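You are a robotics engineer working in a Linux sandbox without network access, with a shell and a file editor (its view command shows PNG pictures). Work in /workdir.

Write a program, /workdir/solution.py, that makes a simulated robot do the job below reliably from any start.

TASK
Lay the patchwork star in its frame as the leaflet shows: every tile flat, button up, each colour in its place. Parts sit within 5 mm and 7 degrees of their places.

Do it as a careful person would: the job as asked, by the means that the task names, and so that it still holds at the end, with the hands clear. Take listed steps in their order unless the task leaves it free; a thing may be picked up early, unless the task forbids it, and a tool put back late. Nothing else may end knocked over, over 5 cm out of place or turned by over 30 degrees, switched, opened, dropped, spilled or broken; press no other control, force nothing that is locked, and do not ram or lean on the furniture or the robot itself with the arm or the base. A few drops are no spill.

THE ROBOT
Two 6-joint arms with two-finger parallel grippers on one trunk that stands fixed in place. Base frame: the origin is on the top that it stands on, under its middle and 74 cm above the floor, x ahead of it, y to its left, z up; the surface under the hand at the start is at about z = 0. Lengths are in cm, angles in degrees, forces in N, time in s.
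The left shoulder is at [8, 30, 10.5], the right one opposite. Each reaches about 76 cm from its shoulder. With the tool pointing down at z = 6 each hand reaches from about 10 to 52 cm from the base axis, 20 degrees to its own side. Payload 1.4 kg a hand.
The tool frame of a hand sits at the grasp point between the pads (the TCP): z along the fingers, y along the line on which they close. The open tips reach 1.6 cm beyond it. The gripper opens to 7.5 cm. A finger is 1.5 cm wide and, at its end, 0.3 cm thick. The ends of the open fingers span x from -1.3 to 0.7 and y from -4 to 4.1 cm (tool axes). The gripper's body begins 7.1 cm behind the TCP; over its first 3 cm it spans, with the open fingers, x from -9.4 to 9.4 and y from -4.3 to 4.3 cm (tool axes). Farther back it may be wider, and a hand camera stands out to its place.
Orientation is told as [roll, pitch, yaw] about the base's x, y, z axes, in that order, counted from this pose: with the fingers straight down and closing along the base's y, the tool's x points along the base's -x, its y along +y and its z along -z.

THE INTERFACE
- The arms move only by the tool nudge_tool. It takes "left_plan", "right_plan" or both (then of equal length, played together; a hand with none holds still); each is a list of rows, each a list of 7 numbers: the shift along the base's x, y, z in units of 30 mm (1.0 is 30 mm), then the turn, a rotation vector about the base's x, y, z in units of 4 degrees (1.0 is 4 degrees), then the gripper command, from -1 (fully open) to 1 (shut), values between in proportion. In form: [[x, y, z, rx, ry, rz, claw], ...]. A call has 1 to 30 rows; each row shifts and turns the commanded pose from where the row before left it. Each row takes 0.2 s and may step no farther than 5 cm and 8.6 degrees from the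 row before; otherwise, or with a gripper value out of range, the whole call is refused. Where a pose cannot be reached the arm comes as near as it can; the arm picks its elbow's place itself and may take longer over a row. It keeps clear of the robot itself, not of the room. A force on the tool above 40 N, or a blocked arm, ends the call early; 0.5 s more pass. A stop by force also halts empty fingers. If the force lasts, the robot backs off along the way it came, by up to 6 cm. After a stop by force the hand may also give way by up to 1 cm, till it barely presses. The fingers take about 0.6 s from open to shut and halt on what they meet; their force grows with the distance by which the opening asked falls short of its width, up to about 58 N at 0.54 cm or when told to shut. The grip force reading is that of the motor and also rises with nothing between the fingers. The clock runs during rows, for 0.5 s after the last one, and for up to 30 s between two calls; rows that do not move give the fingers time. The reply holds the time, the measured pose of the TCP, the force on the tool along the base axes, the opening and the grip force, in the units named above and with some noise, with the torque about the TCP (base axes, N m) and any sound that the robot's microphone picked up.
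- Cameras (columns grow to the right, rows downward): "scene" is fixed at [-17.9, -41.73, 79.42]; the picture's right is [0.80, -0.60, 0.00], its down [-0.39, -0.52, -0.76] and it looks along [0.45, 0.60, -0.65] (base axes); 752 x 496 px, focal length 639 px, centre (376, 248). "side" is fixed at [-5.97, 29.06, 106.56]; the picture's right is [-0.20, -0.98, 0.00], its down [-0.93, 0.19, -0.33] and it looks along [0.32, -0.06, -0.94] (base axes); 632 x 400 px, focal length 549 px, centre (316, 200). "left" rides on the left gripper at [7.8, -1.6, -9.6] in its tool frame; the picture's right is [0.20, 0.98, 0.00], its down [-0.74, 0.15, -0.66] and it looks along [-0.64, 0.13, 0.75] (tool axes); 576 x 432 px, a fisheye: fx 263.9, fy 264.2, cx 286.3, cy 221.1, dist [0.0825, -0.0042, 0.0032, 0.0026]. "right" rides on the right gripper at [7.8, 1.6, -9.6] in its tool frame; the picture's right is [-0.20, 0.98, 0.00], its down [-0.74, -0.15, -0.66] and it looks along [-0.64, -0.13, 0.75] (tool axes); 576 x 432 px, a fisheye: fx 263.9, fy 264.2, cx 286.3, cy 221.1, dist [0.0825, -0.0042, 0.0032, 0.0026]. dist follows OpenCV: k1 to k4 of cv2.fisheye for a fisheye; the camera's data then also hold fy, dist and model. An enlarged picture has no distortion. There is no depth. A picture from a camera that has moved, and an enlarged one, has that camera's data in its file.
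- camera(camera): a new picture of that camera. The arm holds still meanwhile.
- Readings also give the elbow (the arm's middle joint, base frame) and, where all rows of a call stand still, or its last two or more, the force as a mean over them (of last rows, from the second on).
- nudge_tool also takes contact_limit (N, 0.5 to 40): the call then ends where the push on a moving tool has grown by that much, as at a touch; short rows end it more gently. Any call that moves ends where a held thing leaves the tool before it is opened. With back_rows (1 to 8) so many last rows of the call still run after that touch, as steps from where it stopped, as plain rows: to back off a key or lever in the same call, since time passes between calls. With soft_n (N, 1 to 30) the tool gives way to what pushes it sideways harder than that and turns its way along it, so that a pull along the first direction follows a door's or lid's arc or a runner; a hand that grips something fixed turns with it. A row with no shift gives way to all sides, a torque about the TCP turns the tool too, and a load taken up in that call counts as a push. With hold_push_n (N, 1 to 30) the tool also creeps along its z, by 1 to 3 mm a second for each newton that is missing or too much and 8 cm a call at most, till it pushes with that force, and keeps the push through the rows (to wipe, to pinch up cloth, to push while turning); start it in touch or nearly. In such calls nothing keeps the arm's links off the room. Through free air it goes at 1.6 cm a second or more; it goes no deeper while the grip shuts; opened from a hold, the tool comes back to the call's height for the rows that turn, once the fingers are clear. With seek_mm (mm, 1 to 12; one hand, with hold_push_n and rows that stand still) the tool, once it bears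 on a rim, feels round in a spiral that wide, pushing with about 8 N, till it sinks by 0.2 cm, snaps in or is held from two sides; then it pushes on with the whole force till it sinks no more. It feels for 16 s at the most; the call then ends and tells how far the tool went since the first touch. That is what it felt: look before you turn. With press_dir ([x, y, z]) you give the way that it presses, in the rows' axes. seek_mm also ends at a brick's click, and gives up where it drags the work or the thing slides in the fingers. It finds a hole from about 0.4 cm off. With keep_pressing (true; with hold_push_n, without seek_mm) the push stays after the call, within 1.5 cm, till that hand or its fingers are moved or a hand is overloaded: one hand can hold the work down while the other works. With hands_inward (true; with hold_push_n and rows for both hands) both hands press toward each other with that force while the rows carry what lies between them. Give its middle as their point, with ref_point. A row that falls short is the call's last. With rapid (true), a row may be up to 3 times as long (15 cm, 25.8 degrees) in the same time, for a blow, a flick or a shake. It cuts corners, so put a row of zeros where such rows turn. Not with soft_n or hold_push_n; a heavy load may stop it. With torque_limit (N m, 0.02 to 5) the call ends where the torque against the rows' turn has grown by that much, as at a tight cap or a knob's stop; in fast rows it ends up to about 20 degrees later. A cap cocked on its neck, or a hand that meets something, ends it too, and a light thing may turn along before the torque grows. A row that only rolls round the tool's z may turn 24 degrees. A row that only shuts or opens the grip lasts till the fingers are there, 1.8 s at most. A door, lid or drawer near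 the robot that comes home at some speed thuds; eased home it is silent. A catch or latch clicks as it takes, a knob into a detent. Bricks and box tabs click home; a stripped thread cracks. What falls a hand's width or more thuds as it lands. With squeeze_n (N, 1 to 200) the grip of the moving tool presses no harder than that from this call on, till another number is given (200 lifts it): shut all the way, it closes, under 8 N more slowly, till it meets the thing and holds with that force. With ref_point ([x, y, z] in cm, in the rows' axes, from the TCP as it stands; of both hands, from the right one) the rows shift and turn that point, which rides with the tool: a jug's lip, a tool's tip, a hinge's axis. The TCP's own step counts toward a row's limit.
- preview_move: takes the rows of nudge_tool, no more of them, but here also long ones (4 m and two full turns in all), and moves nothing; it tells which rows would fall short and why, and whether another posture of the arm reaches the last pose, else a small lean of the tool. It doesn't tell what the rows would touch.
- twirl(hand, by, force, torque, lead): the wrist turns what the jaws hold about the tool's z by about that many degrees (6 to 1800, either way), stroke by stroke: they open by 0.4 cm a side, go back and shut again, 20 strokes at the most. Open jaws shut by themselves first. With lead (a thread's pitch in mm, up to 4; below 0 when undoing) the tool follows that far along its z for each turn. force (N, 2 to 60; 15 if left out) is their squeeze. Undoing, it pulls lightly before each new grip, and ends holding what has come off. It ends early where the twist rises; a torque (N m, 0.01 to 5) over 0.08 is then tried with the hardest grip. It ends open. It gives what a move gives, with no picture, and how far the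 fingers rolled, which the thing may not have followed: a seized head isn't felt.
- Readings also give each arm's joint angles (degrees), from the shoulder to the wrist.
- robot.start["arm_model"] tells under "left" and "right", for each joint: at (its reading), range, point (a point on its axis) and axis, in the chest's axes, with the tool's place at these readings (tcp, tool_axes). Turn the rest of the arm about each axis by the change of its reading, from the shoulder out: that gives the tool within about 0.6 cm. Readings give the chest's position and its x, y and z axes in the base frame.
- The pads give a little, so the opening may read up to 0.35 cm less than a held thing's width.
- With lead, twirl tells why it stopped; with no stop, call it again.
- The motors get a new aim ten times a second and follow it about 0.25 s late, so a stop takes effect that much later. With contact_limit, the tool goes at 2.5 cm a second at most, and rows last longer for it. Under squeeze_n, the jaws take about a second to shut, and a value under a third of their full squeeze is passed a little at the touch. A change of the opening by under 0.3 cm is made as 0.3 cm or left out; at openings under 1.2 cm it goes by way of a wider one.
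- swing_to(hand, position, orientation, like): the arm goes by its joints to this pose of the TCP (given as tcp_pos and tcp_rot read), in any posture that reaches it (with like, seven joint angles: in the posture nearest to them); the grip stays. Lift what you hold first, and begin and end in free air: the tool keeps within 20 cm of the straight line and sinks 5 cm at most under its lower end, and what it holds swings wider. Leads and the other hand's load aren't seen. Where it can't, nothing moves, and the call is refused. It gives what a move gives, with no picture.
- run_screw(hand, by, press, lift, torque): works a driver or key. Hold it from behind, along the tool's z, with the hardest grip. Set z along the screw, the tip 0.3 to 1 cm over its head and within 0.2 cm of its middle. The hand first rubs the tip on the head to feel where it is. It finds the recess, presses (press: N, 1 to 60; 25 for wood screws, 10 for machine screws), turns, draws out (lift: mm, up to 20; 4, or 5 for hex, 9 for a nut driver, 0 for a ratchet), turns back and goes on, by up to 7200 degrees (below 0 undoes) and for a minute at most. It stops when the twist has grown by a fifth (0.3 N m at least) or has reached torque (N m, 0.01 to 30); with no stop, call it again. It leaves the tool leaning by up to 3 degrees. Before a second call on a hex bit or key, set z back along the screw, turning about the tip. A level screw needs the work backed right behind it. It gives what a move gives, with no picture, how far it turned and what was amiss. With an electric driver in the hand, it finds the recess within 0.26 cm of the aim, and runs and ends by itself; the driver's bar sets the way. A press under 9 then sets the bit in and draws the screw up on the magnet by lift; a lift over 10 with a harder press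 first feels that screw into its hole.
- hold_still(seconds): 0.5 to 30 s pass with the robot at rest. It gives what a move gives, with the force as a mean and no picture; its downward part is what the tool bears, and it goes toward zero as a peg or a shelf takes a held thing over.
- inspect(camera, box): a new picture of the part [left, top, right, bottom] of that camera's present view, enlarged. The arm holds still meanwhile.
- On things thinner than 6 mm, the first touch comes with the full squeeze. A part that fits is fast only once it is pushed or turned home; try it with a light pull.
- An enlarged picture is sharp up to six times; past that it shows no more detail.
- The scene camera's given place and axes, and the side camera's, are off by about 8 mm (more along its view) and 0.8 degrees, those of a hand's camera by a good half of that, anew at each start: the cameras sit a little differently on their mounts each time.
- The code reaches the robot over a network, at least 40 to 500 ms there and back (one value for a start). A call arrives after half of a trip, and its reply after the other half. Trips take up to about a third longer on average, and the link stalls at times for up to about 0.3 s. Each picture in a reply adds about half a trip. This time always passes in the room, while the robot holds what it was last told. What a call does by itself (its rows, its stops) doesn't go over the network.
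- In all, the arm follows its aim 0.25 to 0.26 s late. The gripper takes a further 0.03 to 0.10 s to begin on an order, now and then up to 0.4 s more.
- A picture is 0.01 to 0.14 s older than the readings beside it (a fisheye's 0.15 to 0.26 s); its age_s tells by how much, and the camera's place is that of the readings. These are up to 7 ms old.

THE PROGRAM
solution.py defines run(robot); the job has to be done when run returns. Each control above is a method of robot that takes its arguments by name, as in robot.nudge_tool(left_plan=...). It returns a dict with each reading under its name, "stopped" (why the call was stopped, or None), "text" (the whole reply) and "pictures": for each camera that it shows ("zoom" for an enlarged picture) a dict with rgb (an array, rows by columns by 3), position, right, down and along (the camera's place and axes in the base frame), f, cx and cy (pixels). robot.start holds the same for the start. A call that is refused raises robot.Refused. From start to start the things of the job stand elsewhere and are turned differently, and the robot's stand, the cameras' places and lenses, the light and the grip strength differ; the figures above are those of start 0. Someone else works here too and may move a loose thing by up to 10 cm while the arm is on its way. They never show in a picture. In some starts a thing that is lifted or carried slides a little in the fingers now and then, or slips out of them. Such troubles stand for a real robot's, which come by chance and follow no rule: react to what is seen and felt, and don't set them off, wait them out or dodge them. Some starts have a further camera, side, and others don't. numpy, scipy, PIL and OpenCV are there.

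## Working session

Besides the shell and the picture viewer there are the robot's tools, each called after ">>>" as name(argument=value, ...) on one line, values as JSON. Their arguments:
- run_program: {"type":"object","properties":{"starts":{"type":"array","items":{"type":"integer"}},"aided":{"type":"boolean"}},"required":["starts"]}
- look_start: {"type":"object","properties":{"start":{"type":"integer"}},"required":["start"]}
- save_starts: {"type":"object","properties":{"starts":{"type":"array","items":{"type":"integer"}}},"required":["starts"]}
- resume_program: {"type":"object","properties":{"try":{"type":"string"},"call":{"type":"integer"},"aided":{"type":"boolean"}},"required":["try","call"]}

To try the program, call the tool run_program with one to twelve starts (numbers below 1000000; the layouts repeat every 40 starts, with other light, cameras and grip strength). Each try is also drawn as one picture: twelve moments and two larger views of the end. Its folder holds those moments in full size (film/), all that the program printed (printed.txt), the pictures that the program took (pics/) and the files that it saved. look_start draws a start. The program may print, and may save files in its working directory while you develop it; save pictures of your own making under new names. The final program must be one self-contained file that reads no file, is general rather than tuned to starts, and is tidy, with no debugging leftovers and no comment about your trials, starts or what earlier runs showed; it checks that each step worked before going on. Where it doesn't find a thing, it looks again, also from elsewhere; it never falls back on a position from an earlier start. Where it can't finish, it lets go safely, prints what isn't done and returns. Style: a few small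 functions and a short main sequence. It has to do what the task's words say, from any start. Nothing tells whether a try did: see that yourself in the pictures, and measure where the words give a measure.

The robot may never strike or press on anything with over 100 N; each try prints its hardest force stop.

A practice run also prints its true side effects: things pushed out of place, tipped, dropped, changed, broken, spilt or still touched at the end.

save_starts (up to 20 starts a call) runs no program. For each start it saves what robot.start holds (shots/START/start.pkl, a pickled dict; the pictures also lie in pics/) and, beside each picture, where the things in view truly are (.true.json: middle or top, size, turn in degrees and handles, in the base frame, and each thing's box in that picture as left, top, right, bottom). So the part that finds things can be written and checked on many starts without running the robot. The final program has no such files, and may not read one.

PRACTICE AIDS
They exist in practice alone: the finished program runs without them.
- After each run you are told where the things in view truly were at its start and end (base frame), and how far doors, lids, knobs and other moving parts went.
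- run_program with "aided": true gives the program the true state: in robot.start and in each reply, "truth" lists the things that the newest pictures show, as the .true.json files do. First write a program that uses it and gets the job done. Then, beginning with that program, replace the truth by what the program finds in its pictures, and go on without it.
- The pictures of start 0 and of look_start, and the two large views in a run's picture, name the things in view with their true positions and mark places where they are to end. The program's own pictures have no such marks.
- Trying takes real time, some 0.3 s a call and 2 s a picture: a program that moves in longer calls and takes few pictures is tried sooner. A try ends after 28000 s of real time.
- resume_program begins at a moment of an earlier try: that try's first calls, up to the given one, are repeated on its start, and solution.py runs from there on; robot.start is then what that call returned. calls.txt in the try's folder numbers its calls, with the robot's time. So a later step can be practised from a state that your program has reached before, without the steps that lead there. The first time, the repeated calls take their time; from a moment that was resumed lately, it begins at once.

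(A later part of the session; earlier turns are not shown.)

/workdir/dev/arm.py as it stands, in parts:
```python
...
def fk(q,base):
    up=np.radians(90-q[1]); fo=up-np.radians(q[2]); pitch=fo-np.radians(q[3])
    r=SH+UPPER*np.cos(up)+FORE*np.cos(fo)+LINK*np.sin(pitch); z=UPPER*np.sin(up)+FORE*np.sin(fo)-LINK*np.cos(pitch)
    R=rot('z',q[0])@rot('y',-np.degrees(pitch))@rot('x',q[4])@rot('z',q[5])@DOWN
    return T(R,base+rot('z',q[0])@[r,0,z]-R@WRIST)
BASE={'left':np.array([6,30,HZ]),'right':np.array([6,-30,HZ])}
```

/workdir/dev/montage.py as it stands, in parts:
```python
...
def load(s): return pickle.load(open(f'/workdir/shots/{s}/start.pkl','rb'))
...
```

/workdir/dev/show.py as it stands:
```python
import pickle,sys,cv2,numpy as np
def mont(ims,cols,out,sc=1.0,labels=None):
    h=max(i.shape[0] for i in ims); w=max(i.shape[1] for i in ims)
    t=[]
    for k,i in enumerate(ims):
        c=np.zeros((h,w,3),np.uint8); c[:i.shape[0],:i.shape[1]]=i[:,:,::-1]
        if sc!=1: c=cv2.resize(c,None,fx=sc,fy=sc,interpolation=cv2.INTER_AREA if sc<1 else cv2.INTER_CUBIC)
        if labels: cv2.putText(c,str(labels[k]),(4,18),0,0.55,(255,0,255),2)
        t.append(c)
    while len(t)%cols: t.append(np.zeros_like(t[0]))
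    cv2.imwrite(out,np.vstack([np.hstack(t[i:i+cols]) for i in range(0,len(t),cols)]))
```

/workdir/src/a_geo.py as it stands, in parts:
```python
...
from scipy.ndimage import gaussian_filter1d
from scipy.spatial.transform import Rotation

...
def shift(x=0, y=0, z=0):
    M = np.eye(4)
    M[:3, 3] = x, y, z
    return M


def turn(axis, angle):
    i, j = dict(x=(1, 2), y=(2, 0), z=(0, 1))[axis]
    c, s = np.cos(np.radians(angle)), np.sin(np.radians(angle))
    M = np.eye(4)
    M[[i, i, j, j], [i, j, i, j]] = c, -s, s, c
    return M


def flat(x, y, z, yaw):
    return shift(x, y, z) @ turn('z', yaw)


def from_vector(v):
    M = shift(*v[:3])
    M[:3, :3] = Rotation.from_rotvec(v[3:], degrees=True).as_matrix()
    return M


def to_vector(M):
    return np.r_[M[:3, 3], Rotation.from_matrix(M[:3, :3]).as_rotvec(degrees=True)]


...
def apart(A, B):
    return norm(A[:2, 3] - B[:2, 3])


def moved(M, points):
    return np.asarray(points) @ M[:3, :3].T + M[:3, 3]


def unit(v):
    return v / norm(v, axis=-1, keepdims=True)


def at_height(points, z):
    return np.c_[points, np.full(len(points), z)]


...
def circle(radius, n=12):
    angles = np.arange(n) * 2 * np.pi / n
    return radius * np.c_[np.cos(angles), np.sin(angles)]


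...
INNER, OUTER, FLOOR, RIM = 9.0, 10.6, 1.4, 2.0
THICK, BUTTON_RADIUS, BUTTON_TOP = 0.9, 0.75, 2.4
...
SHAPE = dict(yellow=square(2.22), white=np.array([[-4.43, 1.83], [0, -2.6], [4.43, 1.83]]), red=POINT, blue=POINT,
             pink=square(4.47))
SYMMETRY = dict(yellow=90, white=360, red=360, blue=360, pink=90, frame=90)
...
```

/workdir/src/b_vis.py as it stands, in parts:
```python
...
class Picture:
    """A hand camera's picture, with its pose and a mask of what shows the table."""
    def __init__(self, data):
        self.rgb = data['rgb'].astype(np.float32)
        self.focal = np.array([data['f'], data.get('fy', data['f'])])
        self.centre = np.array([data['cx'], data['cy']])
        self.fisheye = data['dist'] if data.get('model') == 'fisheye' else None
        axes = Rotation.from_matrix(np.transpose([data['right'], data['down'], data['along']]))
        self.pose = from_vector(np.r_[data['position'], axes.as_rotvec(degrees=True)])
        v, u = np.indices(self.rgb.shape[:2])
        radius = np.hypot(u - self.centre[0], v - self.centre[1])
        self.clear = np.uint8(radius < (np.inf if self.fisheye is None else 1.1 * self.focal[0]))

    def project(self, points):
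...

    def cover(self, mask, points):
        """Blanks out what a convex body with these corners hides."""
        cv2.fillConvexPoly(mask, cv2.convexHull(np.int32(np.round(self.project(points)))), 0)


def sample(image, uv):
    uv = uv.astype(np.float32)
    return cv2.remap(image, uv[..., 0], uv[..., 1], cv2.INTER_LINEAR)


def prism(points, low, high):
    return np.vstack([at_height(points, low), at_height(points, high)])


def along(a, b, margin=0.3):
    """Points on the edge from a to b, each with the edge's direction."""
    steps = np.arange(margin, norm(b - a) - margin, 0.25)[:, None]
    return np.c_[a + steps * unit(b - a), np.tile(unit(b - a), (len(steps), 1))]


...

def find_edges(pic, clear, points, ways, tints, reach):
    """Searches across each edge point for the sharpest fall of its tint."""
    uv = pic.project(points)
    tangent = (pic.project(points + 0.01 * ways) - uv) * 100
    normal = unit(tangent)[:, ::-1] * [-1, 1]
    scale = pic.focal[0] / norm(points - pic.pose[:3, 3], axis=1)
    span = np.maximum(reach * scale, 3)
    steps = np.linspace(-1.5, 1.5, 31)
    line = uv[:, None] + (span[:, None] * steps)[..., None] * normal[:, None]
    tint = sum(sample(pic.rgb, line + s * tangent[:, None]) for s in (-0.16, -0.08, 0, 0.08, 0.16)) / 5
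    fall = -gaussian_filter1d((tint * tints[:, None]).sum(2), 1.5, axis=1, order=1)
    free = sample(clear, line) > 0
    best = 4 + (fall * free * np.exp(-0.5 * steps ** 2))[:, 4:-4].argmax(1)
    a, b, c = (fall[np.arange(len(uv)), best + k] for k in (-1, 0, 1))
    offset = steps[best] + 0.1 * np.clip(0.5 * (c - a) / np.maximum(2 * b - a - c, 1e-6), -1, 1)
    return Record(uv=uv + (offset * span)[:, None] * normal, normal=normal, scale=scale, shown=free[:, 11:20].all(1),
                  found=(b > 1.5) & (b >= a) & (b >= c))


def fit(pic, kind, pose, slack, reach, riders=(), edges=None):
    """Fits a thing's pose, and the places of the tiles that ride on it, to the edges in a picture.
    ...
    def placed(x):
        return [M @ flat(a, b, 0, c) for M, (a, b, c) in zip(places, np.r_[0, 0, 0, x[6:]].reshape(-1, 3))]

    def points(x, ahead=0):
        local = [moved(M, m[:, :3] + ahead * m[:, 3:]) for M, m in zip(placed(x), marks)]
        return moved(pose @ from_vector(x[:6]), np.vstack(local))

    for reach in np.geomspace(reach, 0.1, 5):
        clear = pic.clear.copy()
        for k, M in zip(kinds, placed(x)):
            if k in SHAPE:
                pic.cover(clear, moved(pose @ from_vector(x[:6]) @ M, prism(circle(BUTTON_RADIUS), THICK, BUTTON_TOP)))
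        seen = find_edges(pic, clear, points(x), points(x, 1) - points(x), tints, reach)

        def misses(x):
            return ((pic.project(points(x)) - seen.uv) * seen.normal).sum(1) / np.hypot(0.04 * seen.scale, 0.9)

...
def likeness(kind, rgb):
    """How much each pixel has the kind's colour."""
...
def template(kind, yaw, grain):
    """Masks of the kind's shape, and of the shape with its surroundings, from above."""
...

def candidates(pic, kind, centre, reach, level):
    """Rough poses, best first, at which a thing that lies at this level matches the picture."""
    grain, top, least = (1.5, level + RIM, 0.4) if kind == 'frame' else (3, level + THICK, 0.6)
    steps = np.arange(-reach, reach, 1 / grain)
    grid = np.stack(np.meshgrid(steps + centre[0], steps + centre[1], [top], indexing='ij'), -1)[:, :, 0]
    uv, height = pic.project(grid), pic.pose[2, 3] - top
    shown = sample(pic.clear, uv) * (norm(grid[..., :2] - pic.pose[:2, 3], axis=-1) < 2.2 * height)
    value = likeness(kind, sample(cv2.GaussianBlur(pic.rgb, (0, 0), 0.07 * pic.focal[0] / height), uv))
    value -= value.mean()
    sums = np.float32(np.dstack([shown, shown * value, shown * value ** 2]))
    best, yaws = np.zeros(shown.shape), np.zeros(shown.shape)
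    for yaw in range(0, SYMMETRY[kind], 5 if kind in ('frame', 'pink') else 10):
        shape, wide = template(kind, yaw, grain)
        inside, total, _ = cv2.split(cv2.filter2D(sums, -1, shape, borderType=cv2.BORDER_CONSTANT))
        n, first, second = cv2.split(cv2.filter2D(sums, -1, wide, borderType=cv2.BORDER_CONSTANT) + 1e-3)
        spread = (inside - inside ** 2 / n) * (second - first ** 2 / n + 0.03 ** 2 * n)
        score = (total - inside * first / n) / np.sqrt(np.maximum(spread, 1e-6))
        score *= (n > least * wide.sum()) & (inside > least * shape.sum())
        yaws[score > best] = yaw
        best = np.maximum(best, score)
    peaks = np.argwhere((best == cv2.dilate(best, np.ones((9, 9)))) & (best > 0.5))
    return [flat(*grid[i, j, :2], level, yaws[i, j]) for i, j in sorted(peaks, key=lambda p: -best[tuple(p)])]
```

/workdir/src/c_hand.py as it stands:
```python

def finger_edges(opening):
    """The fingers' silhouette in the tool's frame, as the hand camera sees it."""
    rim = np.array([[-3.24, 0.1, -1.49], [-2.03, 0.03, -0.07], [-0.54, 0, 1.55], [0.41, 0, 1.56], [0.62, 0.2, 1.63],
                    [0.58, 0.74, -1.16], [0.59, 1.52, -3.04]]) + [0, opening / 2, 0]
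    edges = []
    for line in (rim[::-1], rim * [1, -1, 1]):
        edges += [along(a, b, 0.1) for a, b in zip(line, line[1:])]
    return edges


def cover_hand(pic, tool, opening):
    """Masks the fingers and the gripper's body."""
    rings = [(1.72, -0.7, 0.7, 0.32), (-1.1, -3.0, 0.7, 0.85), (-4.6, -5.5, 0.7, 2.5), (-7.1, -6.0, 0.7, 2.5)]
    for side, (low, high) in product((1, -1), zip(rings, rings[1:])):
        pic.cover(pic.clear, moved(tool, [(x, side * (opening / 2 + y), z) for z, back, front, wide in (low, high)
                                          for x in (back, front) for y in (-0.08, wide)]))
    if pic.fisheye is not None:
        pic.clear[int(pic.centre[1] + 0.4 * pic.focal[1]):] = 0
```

View /workdir/out/a.png

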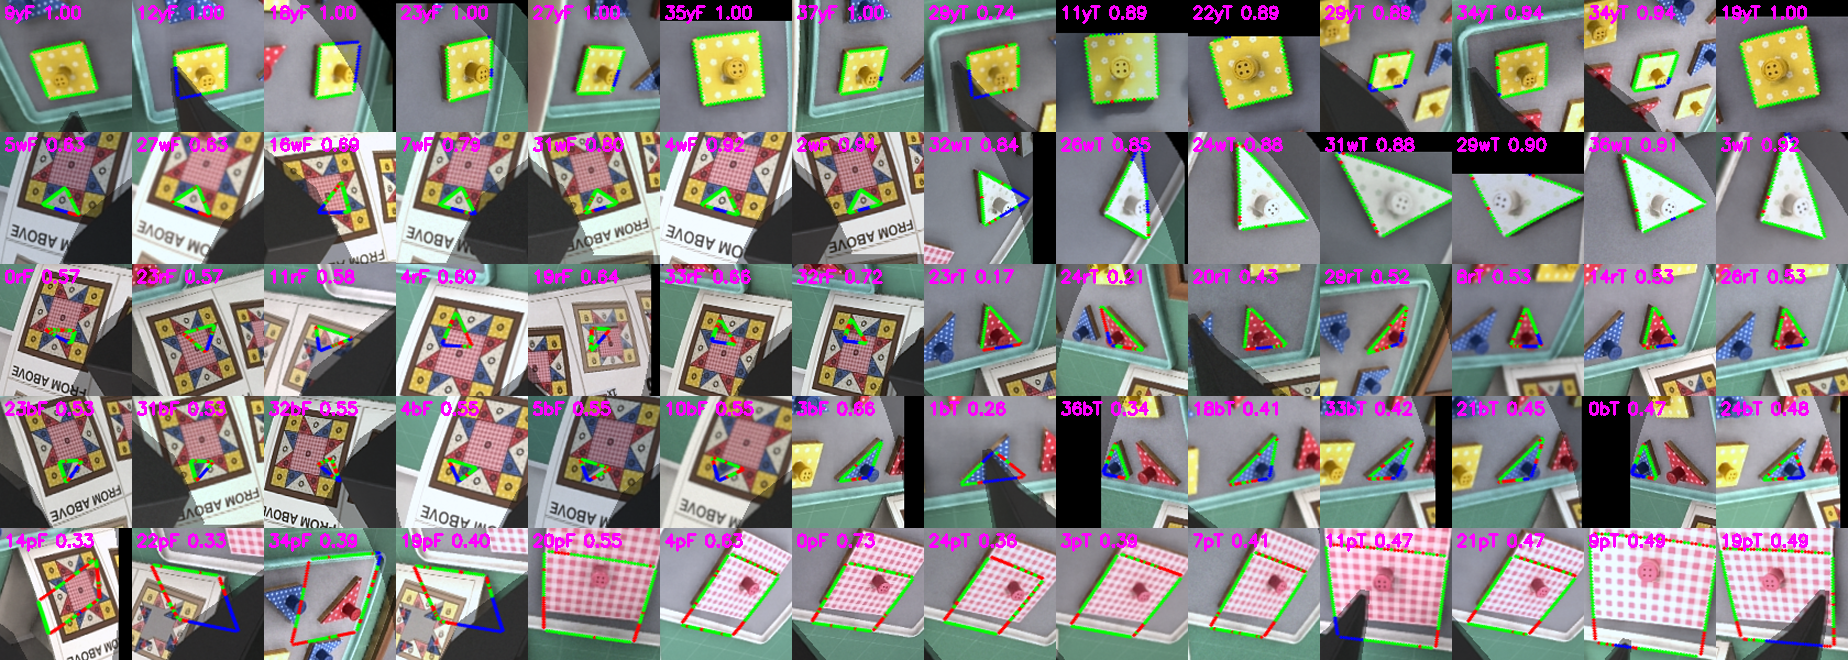

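```bash
cd /workdir/src; python - <<'EOF'
s=open('a_geo.py').read()
s=s.replace("from scipy.spatial","from scipy.optimize import linear_sum_assignment\nfrom scipy.spatial")
s+='''NOMINAL = dict(yellow=flat(6.75, 6.75, FLOOR, 0), white=flat(0, 7.14, FLOOR, 0), red=flat(-3.19, 5.81, FLOOR, 0),
               blue=flat(3.19, 5.81, FLOOR, 90), pink=flat(0, 0, FLOOR, 0))
SLOTS = {(kind, side): turn('z', 90 * side) @ pose
         for kind, pose in NOMINAL.items() for side in range(1 if kind == 'pink' else 4)}

# A tile comes down clear of its neighbours and is then slid outward, a little beyond its place, so
# that the middle stays as wide as it can be. The white one enters askew, the pink one corner first.
ROUTE = dict(
    yellow=[shift(-0.5, -0.5, 0.2), shift(0.13, 0.13, 0.2), shift(0.13, 0.13, -0.15)],
    white=[shift(0, 0.1, 0.2) @ turn('z', 15) @ shift(0, -1.83), shift(0, -1.2, 0.2), shift(0, 0.15, 0.2),
           shift(0, 0.15, -0.15)],
    red=[shift(0.4, -0.9, 0.2), shift(-0.08, 0.2, 0.2), shift(-0.08, 0.2, -0.15)],
    blue=[shift(-0.9, 0.4, 0.2), shift(0.2, -0.08, 0.2), shift(0.2, -0.08, -0.15)],
    pink=[from_vector([-0.15, -0.15, 1.15, -3.5, 3.5, 0]), from_vector([0.13, 0.13, 1.15, -3.5, 3.5, 0]),
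          shift(0.1, 0.1, 0.5), shift(0.05, 0.05, -0.15)])

'''
open('a_geo.py','w').write(s)

s=open('b_vis.py').read()
s=s.replace("""        self.clear = np.uint8(radius < (np.inf if self.fisheye is None else 1.1 * self.focal[0]))
""","""        self.clear = np.uint8(radius < (np.inf if self.fisheye is None else 1.15 * self.focal[0]))
""")
s=s.replace('''    def cover(self, mask, points):
        """Blanks out what a convex body with these corners hides."""
        cv2.fillConvexPoly(mask, cv2.convexHull(np.int32(np.round(self.project(points)))), 0)
''','''    def cover(self, mask, pose, corners):
        """Blanks out what a convex body with these corners hides."""
        points = moved(pose, (corners[:, None] + corners).reshape(-1, 3) / 2)
        cv2.fillConvexPoly(mask, cv2.convexHull(np.int32(np.round(self.project(points)))), 0)
''')
s=s.replace("""    free = sample(clear, line) > 0
""","""    free = np.where(backing[:, None], sample(masks[0], line), sample(masks[1], line)) > 0
""").replace("def find_edges(pic, clear, points, ways, tints, reach):","def find_edges(pic, masks, backing, points, ways, tints, reach):")
a=s.index("        clear = pic.clear.copy()"); b=s.index("        def misses")
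s=s[:a]+"""        masks = free_of(pic, [(k, pose @ from_vector(x[:6]) @ M) for k, M in zip(kinds, placed(x)) if k in SHAPE])
        seen = find_edges(pic, masks, (owner == 0) & bool(riders), points(x), points(x, 1) - points(x), tints, reach)

"""+s[b:]
s=s.replace("def find_edges(",'''def free_of(pic, tiles):
    """Masks of what these tiles leave in sight, and of what their buttons alone do."""
    beside, over = pic.clear.copy(), pic.clear.copy()
    for kind, pose in tiles:
        pic.cover(beside, pose, prism(SHAPE[kind] * 1.06, 0, THICK))
        pic.cover(over, pose, prism(circle(BUTTON_RADIUS), THICK, BUTTON_TOP))
    return beside & over, over


def find_edges(''')
a=s.index("def candidates(")
s=s[:a]+'''def candidates(pic, kind, plane, spread):
    """Rough poses, best first, at which a thing on this plane and near its origin matches the picture."""
    grain, top, least, size = (1.5, RIM, 0.3, 16) if kind == 'frame' else (3, THICK, 0.5, 7)
    steps = np.arange(-spread - size, spread + size, 1 / grain)
    grid = np.stack(np.meshgrid(steps, steps, [top], indexing='ij'), -1)[:, :, 0]
    uv, eye = pic.project(moved(plane, grid)), (inv(plane) @ pic.pose)[:3, 3] - [0, 0, top]
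    shown = sample(pic.clear, uv) * (norm(grid[..., :2] - eye[:2], axis=-1) < 2.5 * eye[2])
    value = likeness(kind, sample(cv2.GaussianBlur(pic.rgb, (0, 0), 0.07 * pic.focal[0] / max(eye[2], 8)), uv))
    value -= value.mean()
    sums = np.float32(np.dstack([shown, shown * value, shown * value ** 2]))
    best, yaws = np.zeros(shown.shape), np.zeros(shown.shape)
    for yaw in range(0, SYMMETRY[kind], 5 if kind in ('frame', 'pink') else 10):
        shape, wide = template(kind, yaw, grain)
        inside, total, _ = cv2.split(cv2.filter2D(sums, -1, shape, borderType=cv2.BORDER_CONSTANT))
        n, first, second = cv2.split(cv2.filter2D(sums, -1, wide, borderType=cv2.BORDER_CONSTANT) + 1e-3)
        spreads = (inside - inside ** 2 / n) * (second - first ** 2 / n + 0.03 ** 2 * n)
        score = (total - inside * first / n) / np.sqrt(np.maximum(spreads, 1e-6))
        score *= (n > least * wide.sum()) & (inside > least * shape.sum())
        yaws[score > best] = yaw
        best = np.maximum(best, score)
    best *= norm(grid[..., :2], axis=-1) < spread
    peaks = np.argwhere((best == cv2.dilate(best, np.ones((9, 9)))) & (best > (0.35 if kind == 'frame' else 0.5)))
    peaks = sorted(peaks, key=lambda p: -best[tuple(p)])[:12]
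    return [plane @ flat(*grid[i, j, :2], 0, yaws[i, j] - SYMMETRY[kind] * (yaws[i, j] > SYMMETRY[kind] / 2))
            for i, j in peaks]


def quality(kind, shares):
    """How well the worst edge fits, from 0 to 1; nothing if too little of the thing shows."""
    shown, good = shares[:4].T
    enough = (shown > 0.25).sum() >= 2 if kind == 'frame' else shown.mean() > 0.4 and (shown > 0.15).sum() >= 3
    return enough * ((good + 0.15) / (shown + 0.15)).min()


def has_colour(pic, kind, pose):
    """Whether the fabric of the tile at this pose is of the kind's colour."""
    rims = np.vstack([along(a, b)[:, :3] for a, b in zip(*(at_height(np.roll(SHAPE[kind] * 0.8, k, 0), THICK)
                                                             for k in (0, 1)))])
    uv = pic.project(moved(pose, rims))[None]
    shown = sample(pic.clear, uv) > 0
    if not shown.any():
        return False
    r, g, b = np.median(np.log(sample(pic.rgb, uv)[shown] + 12), axis=0)
    return dict(yellow=g - b > 0.12 and r - g < 0.3, white=abs(r - g) < 0.2 and abs(g - b) < 0.25, red=r - g > 0.4,
                blue=b - r > 0.25, pink=-0.1 < r - g < 0.7 and g - b < 0.2)[kind]


def tile_at(pic, kind, guess, slack, reach=0.6):
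    """The tile that fits the picture near a guess, or None."""
    found = fit(pic, kind, guess, slack, reach)
    score = quality(kind, found.shares[0])
    DEV_fit(pic, kind, guess, found, score)  # DEV
    if score > 0.55 and has_colour(pic, kind, found.pose):
        return Record(kind=kind, pose=found.pose, score=score * found.shares[0][:, 0].mean())


def tiles_near(pic, kind, plane, spread, slack=(1, 1, 0.8, 2.5, 2.5, 8)):
    """The tiles of a kind that lie around the plane's origin, best first."""
    tiles = []
    found = [tile_at(pic, kind, guess, slack) for guess in candidates(pic, kind, plane, spread)]
    for tile in sorted(filter(None, found), key=lambda t: -t.score):
        if not any(overlap(tile, other) for other in tiles):
            tiles.append(tile)
    return tiles


def overlap(a, b):
    return apart(a.pose, b.pose) < (6 if a.kind == b.kind == 'pink' else 2.8)

'''
open('b_vis.py','w').write(s)

s=open('c_hand.py').read()
s=s.replace("""        pic.cover(pic.clear, moved(tool, [(x, side * (opening / 2 + y), z) for z, back, front, wide in (low, high)
                                          for x in (back, front) for y in (-0.08, wide)]))
""","""        pic.cover(pic.clear, tool, np.array([(x, side * (opening / 2 + y), z) for z, back, front, wide in (low, high)
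                                             for x in (back, front) for y in (-0.08, wide)]))
""")
open('c_hand.py','w').write(s)
EOF
cat > d_arm.py <<'EOF'

# ---------------------------------------------------------------- the arms

DOWN = np.diag([-1., 1, -1, 1])
UPPER_ARM, FOREARM, LINK, SHOULDER = 26.4, 25.22, 7.4, 2.0
WRIST = shift(-4.4, 0, -16.62)
LOWEST, HIGHEST = np.array([-148, -80, 10, -160, -85, -118]), np.array([148, 110, 161, 11.7, 85, 118])
FRICTION = np.array([[-0.4, -1.3, -1.1, -0.8, -0.75, -0.8], [0.4, 0.95, 0.6, 0.8, 0.75, 0.8]])
NEAR_ENOUGH = np.array([0.05, 0.06, 0.07, 0.1, 0.12, 0.2])
WIDE, NARROW, CLEAR_HEIGHT = 7.5, 3.6, 8.3


class Trouble(Exception):
    """A step did not work out as it should."""


class Arm:
    """One arm with its gripper and camera. Its joints trail their command, which therefore leads them."""

    def __init__(self, robot, side):
        self.robot, self.side, self.sign = robot, side, 1 if side == 'left' else -1
        self.base = shift(6, 30 * self.sign, 10.5)
        self.read(robot.start)
        self.command, self.claw, self.lead = self.joints, -1, FRICTION.copy()
        self.mounts, self.mount, self.held, self.parked = [], None, None, False
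        self.view = self.develop(robot.start['pictures'][side])

    def read(self, reply):
        roll, pitch, yaw = reply[self.side + '_tcp_rot']
        self.tool = flat(*reply[self.side + '_tcp_pos'], yaw) @ turn('y', pitch) @ turn('x', roll) @ DOWN
        self.opening, self.joints = reply[self.side + '_gripper_width'], self.inverse(self.tool)

    def forward(self, q):
        return (self.base @ turn('z', q[0]) @ shift(SHOULDER) @ turn('y', q[1]) @ shift(z=UPPER_ARM) @ turn('y', q[2])
                @ shift(z=FOREARM) @ turn('y', q[3] - 90) @ shift(z=-LINK) @ turn('x', q[4]) @ turn('z', q[5])
                @ DOWN @ inv(WRIST))

    def inverse(self, tool):
        wrist = inv(self.base) @ tool @ WRIST @ DOWN
        heading = np.arctan2(wrist[1, 3], wrist[0, 3])
        W = turn('z', -np.degrees(heading)) @ wrist
        lean = np.arctan2(-W[0, 2], W[2, 2])
        r, z = W[0, 3] - SHOULDER - LINK * np.sin(lean), W[2, 3] + LINK * np.cos(lean)
        elbow = np.arccos(np.clip((r * r + z * z - UPPER_ARM ** 2 - FOREARM ** 2) / (2 * UPPER_ARM * FOREARM), -1, 1))
        rise = np.arctan2(z, r) + np.arctan2(FOREARM * np.sin(elbow), UPPER_ARM + FOREARM * np.cos(elbow))
        return np.degrees([heading, np.pi / 2 - rise, elbow, rise - elbow - lean, -np.arcsin(W[1, 2]),
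                           np.arctan2(W[1, 0], W[1, 1])])

    def solve(self, tool):
        """Joint angles for a pose; where the wrist can't bend so far, the tool leans outward."""
        x, y, z = tool[:3, 3]
        pivot = flat(x, y, z, self.inverse(tool)[0])
        for lean in np.arange(0, 60, 0.5):
            q = self.inverse(pivot @ turn('y', -lean) @ inv(pivot) @ tool)
            if q[3] < HIGHEST[3] - 1.5:
                break
        return np.clip(q, LOWEST + 2, HIGHEST - 1.5)

    def strain(self, tool):
        """How awkward a pose is; infinite where the arm would have no room left to correct it."""
        q = self.inverse(tool)
        room = np.minimum(q - LOWEST, HIGHEST - q) - [5, 5, 2, 3.5, 5, 7]
        cramped = apart(tool @ shift(7.8, 0, -9.6), self.base) - 9
        if room.min() < 0 or cramped < 0:
            return np.inf
        return (q[5] / 110) ** 2 + np.exp(-room[3] / 2) + np.exp(-room[2] / 2) + 2 * np.exp(-cramped)

    def row(self, start, end):
        return [*(end[:3, 3] - start[:3, 3]) / 3, *to_vector(end @ inv(start))[3:] / 4, self.claw]

    def reaches(self, tool):
        """Whether the robot finds this pose clear of itself."""
        row = self.row(self.forward(self.command), self.forward(self.solve(tool)))
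        return self.robot.preview_move(**{self.side + '_plan': [list(map(float, row))]})['text'].startswith('every')

    def send(self, aims, pace=1.0, rest=2, **options):
        """Plays a line through these joint angles."""
        rows = []
        for aim in aims:
            for n in range(1, 200):
                poses = [self.forward(q) for q in np.linspace(self.command, aim, n + 1)]
                steps = np.array([self.row(a, b) for a, b in zip(poses, poses[1:])])
                if norm(steps[:, :3], axis=1).max() < pace and norm(steps[:, 3:6], axis=1).max() < 2:
                    break
            rows, self.command = rows + steps.tolist(), aim
        rows += [[0.] * 6 + [float(self.claw)]] * rest
        for i in range(0, len(rows), 30):
            reply = self.robot.nudge_tool(**{self.side + '_plan': rows[i:i + 30]}, **options)
            self.read(reply)
            DEV_move(self, reply)  # DEV
            if reply['stopped'] or abs(self.command - self.joints).max() > 6 and i + 30 >= len(rows):
                self.recover()
                raise Trouble(f"the {self.side} arm was held up ({reply['stopped']})")

    def recover(self):
        """After a stop the command is unknown: lifts the hand and sets the command anew."""
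        self.read(self.robot.nudge_tool(**{self.side + '_plan': [[0, 0, 0.5, 0, 0, 0, float(self.claw)]] * 3}))
        roll, pitch, yaw = Rotation.from_matrix((self.tool @ DOWN)[:3, :3]).as_euler('xyz', degrees=True)
        self.command = self.joints
        try:
            self.read(self.robot.swing_to(hand=self.side, position=self.tool[:3, 3].tolist(),
                                          orientation=[roll, pitch, yaw]))
        except self.robot.Refused:
            pass

    def drive(self, path, pace=1.0, learn=True):
        """Moves through these joint angles, each joint led by what its friction takes."""
        aims, start = [], self.joints
        for end in path:
            way = np.sign(end - start) * (abs(end - start) > NEAR_ENOUGH)
            lead = np.where(way > 0, self.lead[1], np.where(way < 0, self.lead[0], self.lead.mean(0)))
            aims, start = aims + [start + 0.8 * lead, end + lead], end
        self.parked = False
        self.send(np.clip(aims, LOWEST + 0.2, HIGHEST - 0.2), pace)
        if learn:
            self.lead += 0.5 * (self.command - self.joints - self.lead) * [way < 0, way > 0]
            self.lead = np.clip(self.lead, FRICTION - 0.8, FRICTION + 0.8)

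    def go(self, tool, within=0.1, tries=4, pace=0.5, learn=True):
        """Goes straight to a nearby pose, and corrects till the readings agree."""
        q = self.solve(tool)
        for _ in range(tries):
            if mismatch(self.tool, self.forward(q)) < within:
                break
            self.drive([q], pace, learn)
        DEV_go(self, tool)  # DEV

    def travel(self, tool):
        """Goes to a pose in the air, above the tiles and round the arm's own base."""
        stops = [self.tool, tool]
        stops[1:1] = [self.roomy(M) for M in stops]
        path = [self.solve(stops[1])]
        for q, z in zip(np.linspace(path[0], self.solve(stops[2]), 5), np.linspace(stops[1][2, 3], stops[2][2, 3], 5)):
            M = self.forward(q)
            path.append(self.solve(shift(z=z - M[2, 3]) @ M))
        path = [q for q, before in zip(path[1:] + [self.solve(tool)], [self.joints] + path[1:])
                if abs(q - before).max() > 0.5]
        if path:
            self.drive(path)

    def roomy(self, tool):
        """The nearest pose that is high and far enough out for the hand to swing and turn."""
        outward = unit(tool[:2, 3] - self.base[:2, 3]) * max(19 - apart(tool, self.base), 0)
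        return shift(*outward, max(CLEAR_HEIGHT - 1 - tool[2, 3], 0)) @ tool

    def park(self):
        if not self.parked:
            self.travel(self.base @ turn('z', 25 * self.sign) @ shift(22, 0, 5) @ turn('y', -10) @ DOWN)
            self.parked = True

    def ease(self):
        """Takes the lead out of the command, so that the arm presses on nothing."""
        self.send([self.joints + self.lead.mean(0)], rest=1)

    def grip(self, opening):
        self.claw = 1 - 2 * opening / WIDE
        self.send([], rest=4 if opening else 7, squeeze_n=30)

    def develop(self, data):
        """A picture, placed by where it shows the open fingers and with the hand masked."""
        pic = Picture(data)
        if pic.fisheye is not None and self.opening > WIDE - 0.3 or self.mount is None:
            fingers = Picture(data)
            fingers.pose, fingers.rgb = inv(self.tool) @ pic.pose, 60 * np.log(np.clip(pic.rgb, 20, 140))
            found = fit(fingers, 'finger', np.eye(4), [0.5] * 3 + [0.4] * 3, 1.2, edges=finger_edges(self.opening))
            self.mounts.append(to_vector(inv(found.pose) @ fingers.pose))
            self.mount = from_vector(np.median(self.mounts, axis=0))
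        if pic.fisheye is not None:
            grey = np.median(pic.rgb[375:400, 240:330], axis=(0, 1))
            self.balance = grey.mean() / grey
        pic.pose, pic.rgb = self.tool @ self.mount, np.float32(pic.rgb * self.balance)
        cover_hand(pic, self.tool, self.opening)
        DEV_pic(self, data, pic)  # DEV
        return pic

    def look(self):
        self.view = self.develop(self.robot.camera(camera=self.side)['pictures'][self.side])
        return self.view

    def zoom(self, kind, pose):
        """An enlarged picture of the tile at this pose."""
        uv = self.view.project(moved(self.view.pose @ inv(self.tool @ self.mount) @ pose, at_height(SHAPE[kind], THICK)))
        half = min(np.ptp(uv, axis=0).max() / 2 + 22, 200)
        u, v = np.clip((uv.min(0) + uv.max(0)) / 2, half, np.array(self.view.clear.shape[::-1]) - half)
        box = [int(u - half), int(v - half), int(u + half), int(v + half)]
        return self.develop(self.robot.inspect(camera=self.side, box=box)['pictures']['zoom'])


def mismatch(A, B):
    """The distance between two poses, with their turn counted at a tile's rim."""
    v = to_vector(inv(A) @ B)
    return np.hypot(norm(v[:3]), 0.06 * norm(v[3:]))

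EOF
cd ../dev; cat > t7.py <<'EOF'
from lib import *
import arm as A0
class R: start=pickle.load(open('../shots/0/start.pkl','rb'))
DEV_pic=lambda *a:0
import lib; lib.DEV_pic=DEV_pic
a=Arm(R,'left'); rng=np.random.default_rng(0)
for i in range(3):
    q=rng.uniform([-60,0,60,-40,-30,-100],[60,60,140,10,30,100]); print(abs(a.forward(q)-A0.fk(q,A0.BASE['left'])).max(),abs(a.inverse(a.forward(q))-q).max())
for roll in (0,30,40,50,60,70,90,110):
    print(roll,[(r,round(apart(a.base@shift(r,0,-7.3)@turn('z',roll)@DOWN@shift(7.8,0,-9.6),a.base),1),int(a.inverse(a.base@shift(r,0,-7.3)@turn('z',roll)@DOWN)[2]),int(a.inverse(a.base@shift(r,0,-7.3)@turn('z',roll)@DOWN)[5])) for r in (9,11,13,15,17)])
print(R.start['left_tcp_rot'],R.start['left_tcp_pos'],R.start['left_joint angles'])
EOF
python t7.py | sed 's/np.float64//g'; grep -n "^[37] " ../runs/006_start0/printed.txt; grep -v "^[37] \|fine" ../runs/006_start0/printed.txt | cut -c1-260 | tail -8
```

```text
7.105427357601002e-15 1.4210854715202004e-14
7.105427357601002e-15 1.4210854715202004e-14
7.105427357601002e-15 1.4210854715202004e-14
0 [(9, (1.2), 133, 0), (11, (3.2), 131, 0), (13, (5.2), 127, 0), (15, (7.2), 124, 0), (17, (9.2), 120, 0)]
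30 [(9, (4.5), 134, 20), (11, (5.8), 131, 21), (13, (7.4), 128, 22), (15, (9.1), 125, 23), (17, (11.0), 121, 23)]
40 [(9, (5.9), 134, 27), (11, (7.1), 132, 28), (13, (8.6), 129, 30), (15, (10.3), 125, 31), (17, (12.1), 122, 32)]
50 [(9, (7.2), 135, 34), (11, (8.5), 132, 36), (13, (10.0), 129, 37), (15, (11.6), 126, 39), (17, (13.4), 123, 40)]
60 [(9, (8.5), 135, 41), (11, (9.8), 133, 43), (13, (11.3), 130, 45), (15, (13.0), 127, 47), (17, (14.7), 123, 48)]
70 [(9, (9.7), 136, 48), (11, (11.1), 134, 51), (13, (12.7), 131, 54), (15, (14.3), 128, 55), (17, (16.1), 125, 57)]
90 [(9, (11.9), 137, 63), (11, (13.5), 135, 68), (13, (15.2), 133, 71), (15, (16.9), 130, 73), (17, (18.7), 127, 75)]
110 [(9, (13.8), 139, 81), (11, (15.5), 137, 86), (13, (17.3), 135, 90), (15, (19.1), 132, 92), (17, (21.0), 130, 95)]
[-1.2, 0.0, 0.3] [39.88, 29.19, 11.57] [0.7, 24.8, 0.0, 76.4, 78.8, 88.8, 1.0]
18:3 9   -81X  -63X  -48X  -34X  -20X   -6X    6X   20.   34X   48X   63X   81X
20:3 11   -86.  -68.  -51.  -36X  -21X   -7X    7X   21.   36.   51.   68.   86X
22:3 13   -90.  -71.  -54.  -37.  -22X   -7X    7X   22.   37.   54.   71.   90.
24:3 15   -92.  -73.  -55.  -39.  -23X   -7X    7.   23.   39.   55.   73.   92.
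25:3 17   -95.  -75.  -57.  -40.  -23.   -7.    7.   23.   40.   57.   75.   95.
26:3 19   -96.  -76.  -58.  -41.  -24.   -8.    8.   24.   41.   58.   76.   96.
27:7 9   -81X  -63X  -48X  -34X  -20X   -6X    6X   20.   34.   48X   63X   81X
28:7 11   -86.  -68.  -51.  -36.  -21X   -7X    7X   21.   36.   51.   68.   86.
29:7 13   -90.  -71.  -54.  -37.  -22X   -7X    7.   22.   37.   54.   71.   90.
30:7 15   -92.  -73.  -55.  -39.  -23.   -7.    7.   23.   39.   55.   73.   92.
31:7 17   -95.  -75.  -57.  -40.  -23.   -7.    7.   23.   40.   57.   75.   95.
32:7 19   -96.  -76.  -58.  -41.  -24.   -8.    8.   24.   41.   58.   76.   96.
{1: array([0.39, 0.84, 0.71, 0.54, 0.39, 0.8 ]), -1: array([-0.34, -1.16, -1.09, -0.85, -0.54, -0.72])}
left hand would fall short: row 1 (row 1: the arm would meet the robot's body; short by 6.4 cm and 4.0 degrees; no clear posture reaches the last pose from here)
left hand would fall short: row 1 (row 1: the arm would meet the robot's body; short by 1.9 cm and 9.0 degrees; no clear posture reaches the last pose from here; it does with the tool turned by [-6.0, 14.0, 0.0] degrees about the base axes)
left hand would fall short: row 1 (row 1: the arm would meet the robot's body; short by 5.0 cm and 3.0 degrees; no clear posture reaches the last pose from here; it does with the tool turned by [-17.0, 25.0, 0.0] degrees about the base axes)
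left hand would fall short: row 1 (row 1: the arm would meet the robot's body; short by 3.7 cm and 3.0 degrees; no clear posture reaches the last pose from here; it does with the tool turned by [-17.0, 25.0, 0.0] degrees about the base axes)
left hand would fall short: row 1 (row 1: the arm would meet the robot's body; short by 2.0 cm and 2.0 degrees; no clear posture reaches the last pose from here; it does with the tool turned by [-9.0, 12.0, 0.0] degrees about the base axes)
```

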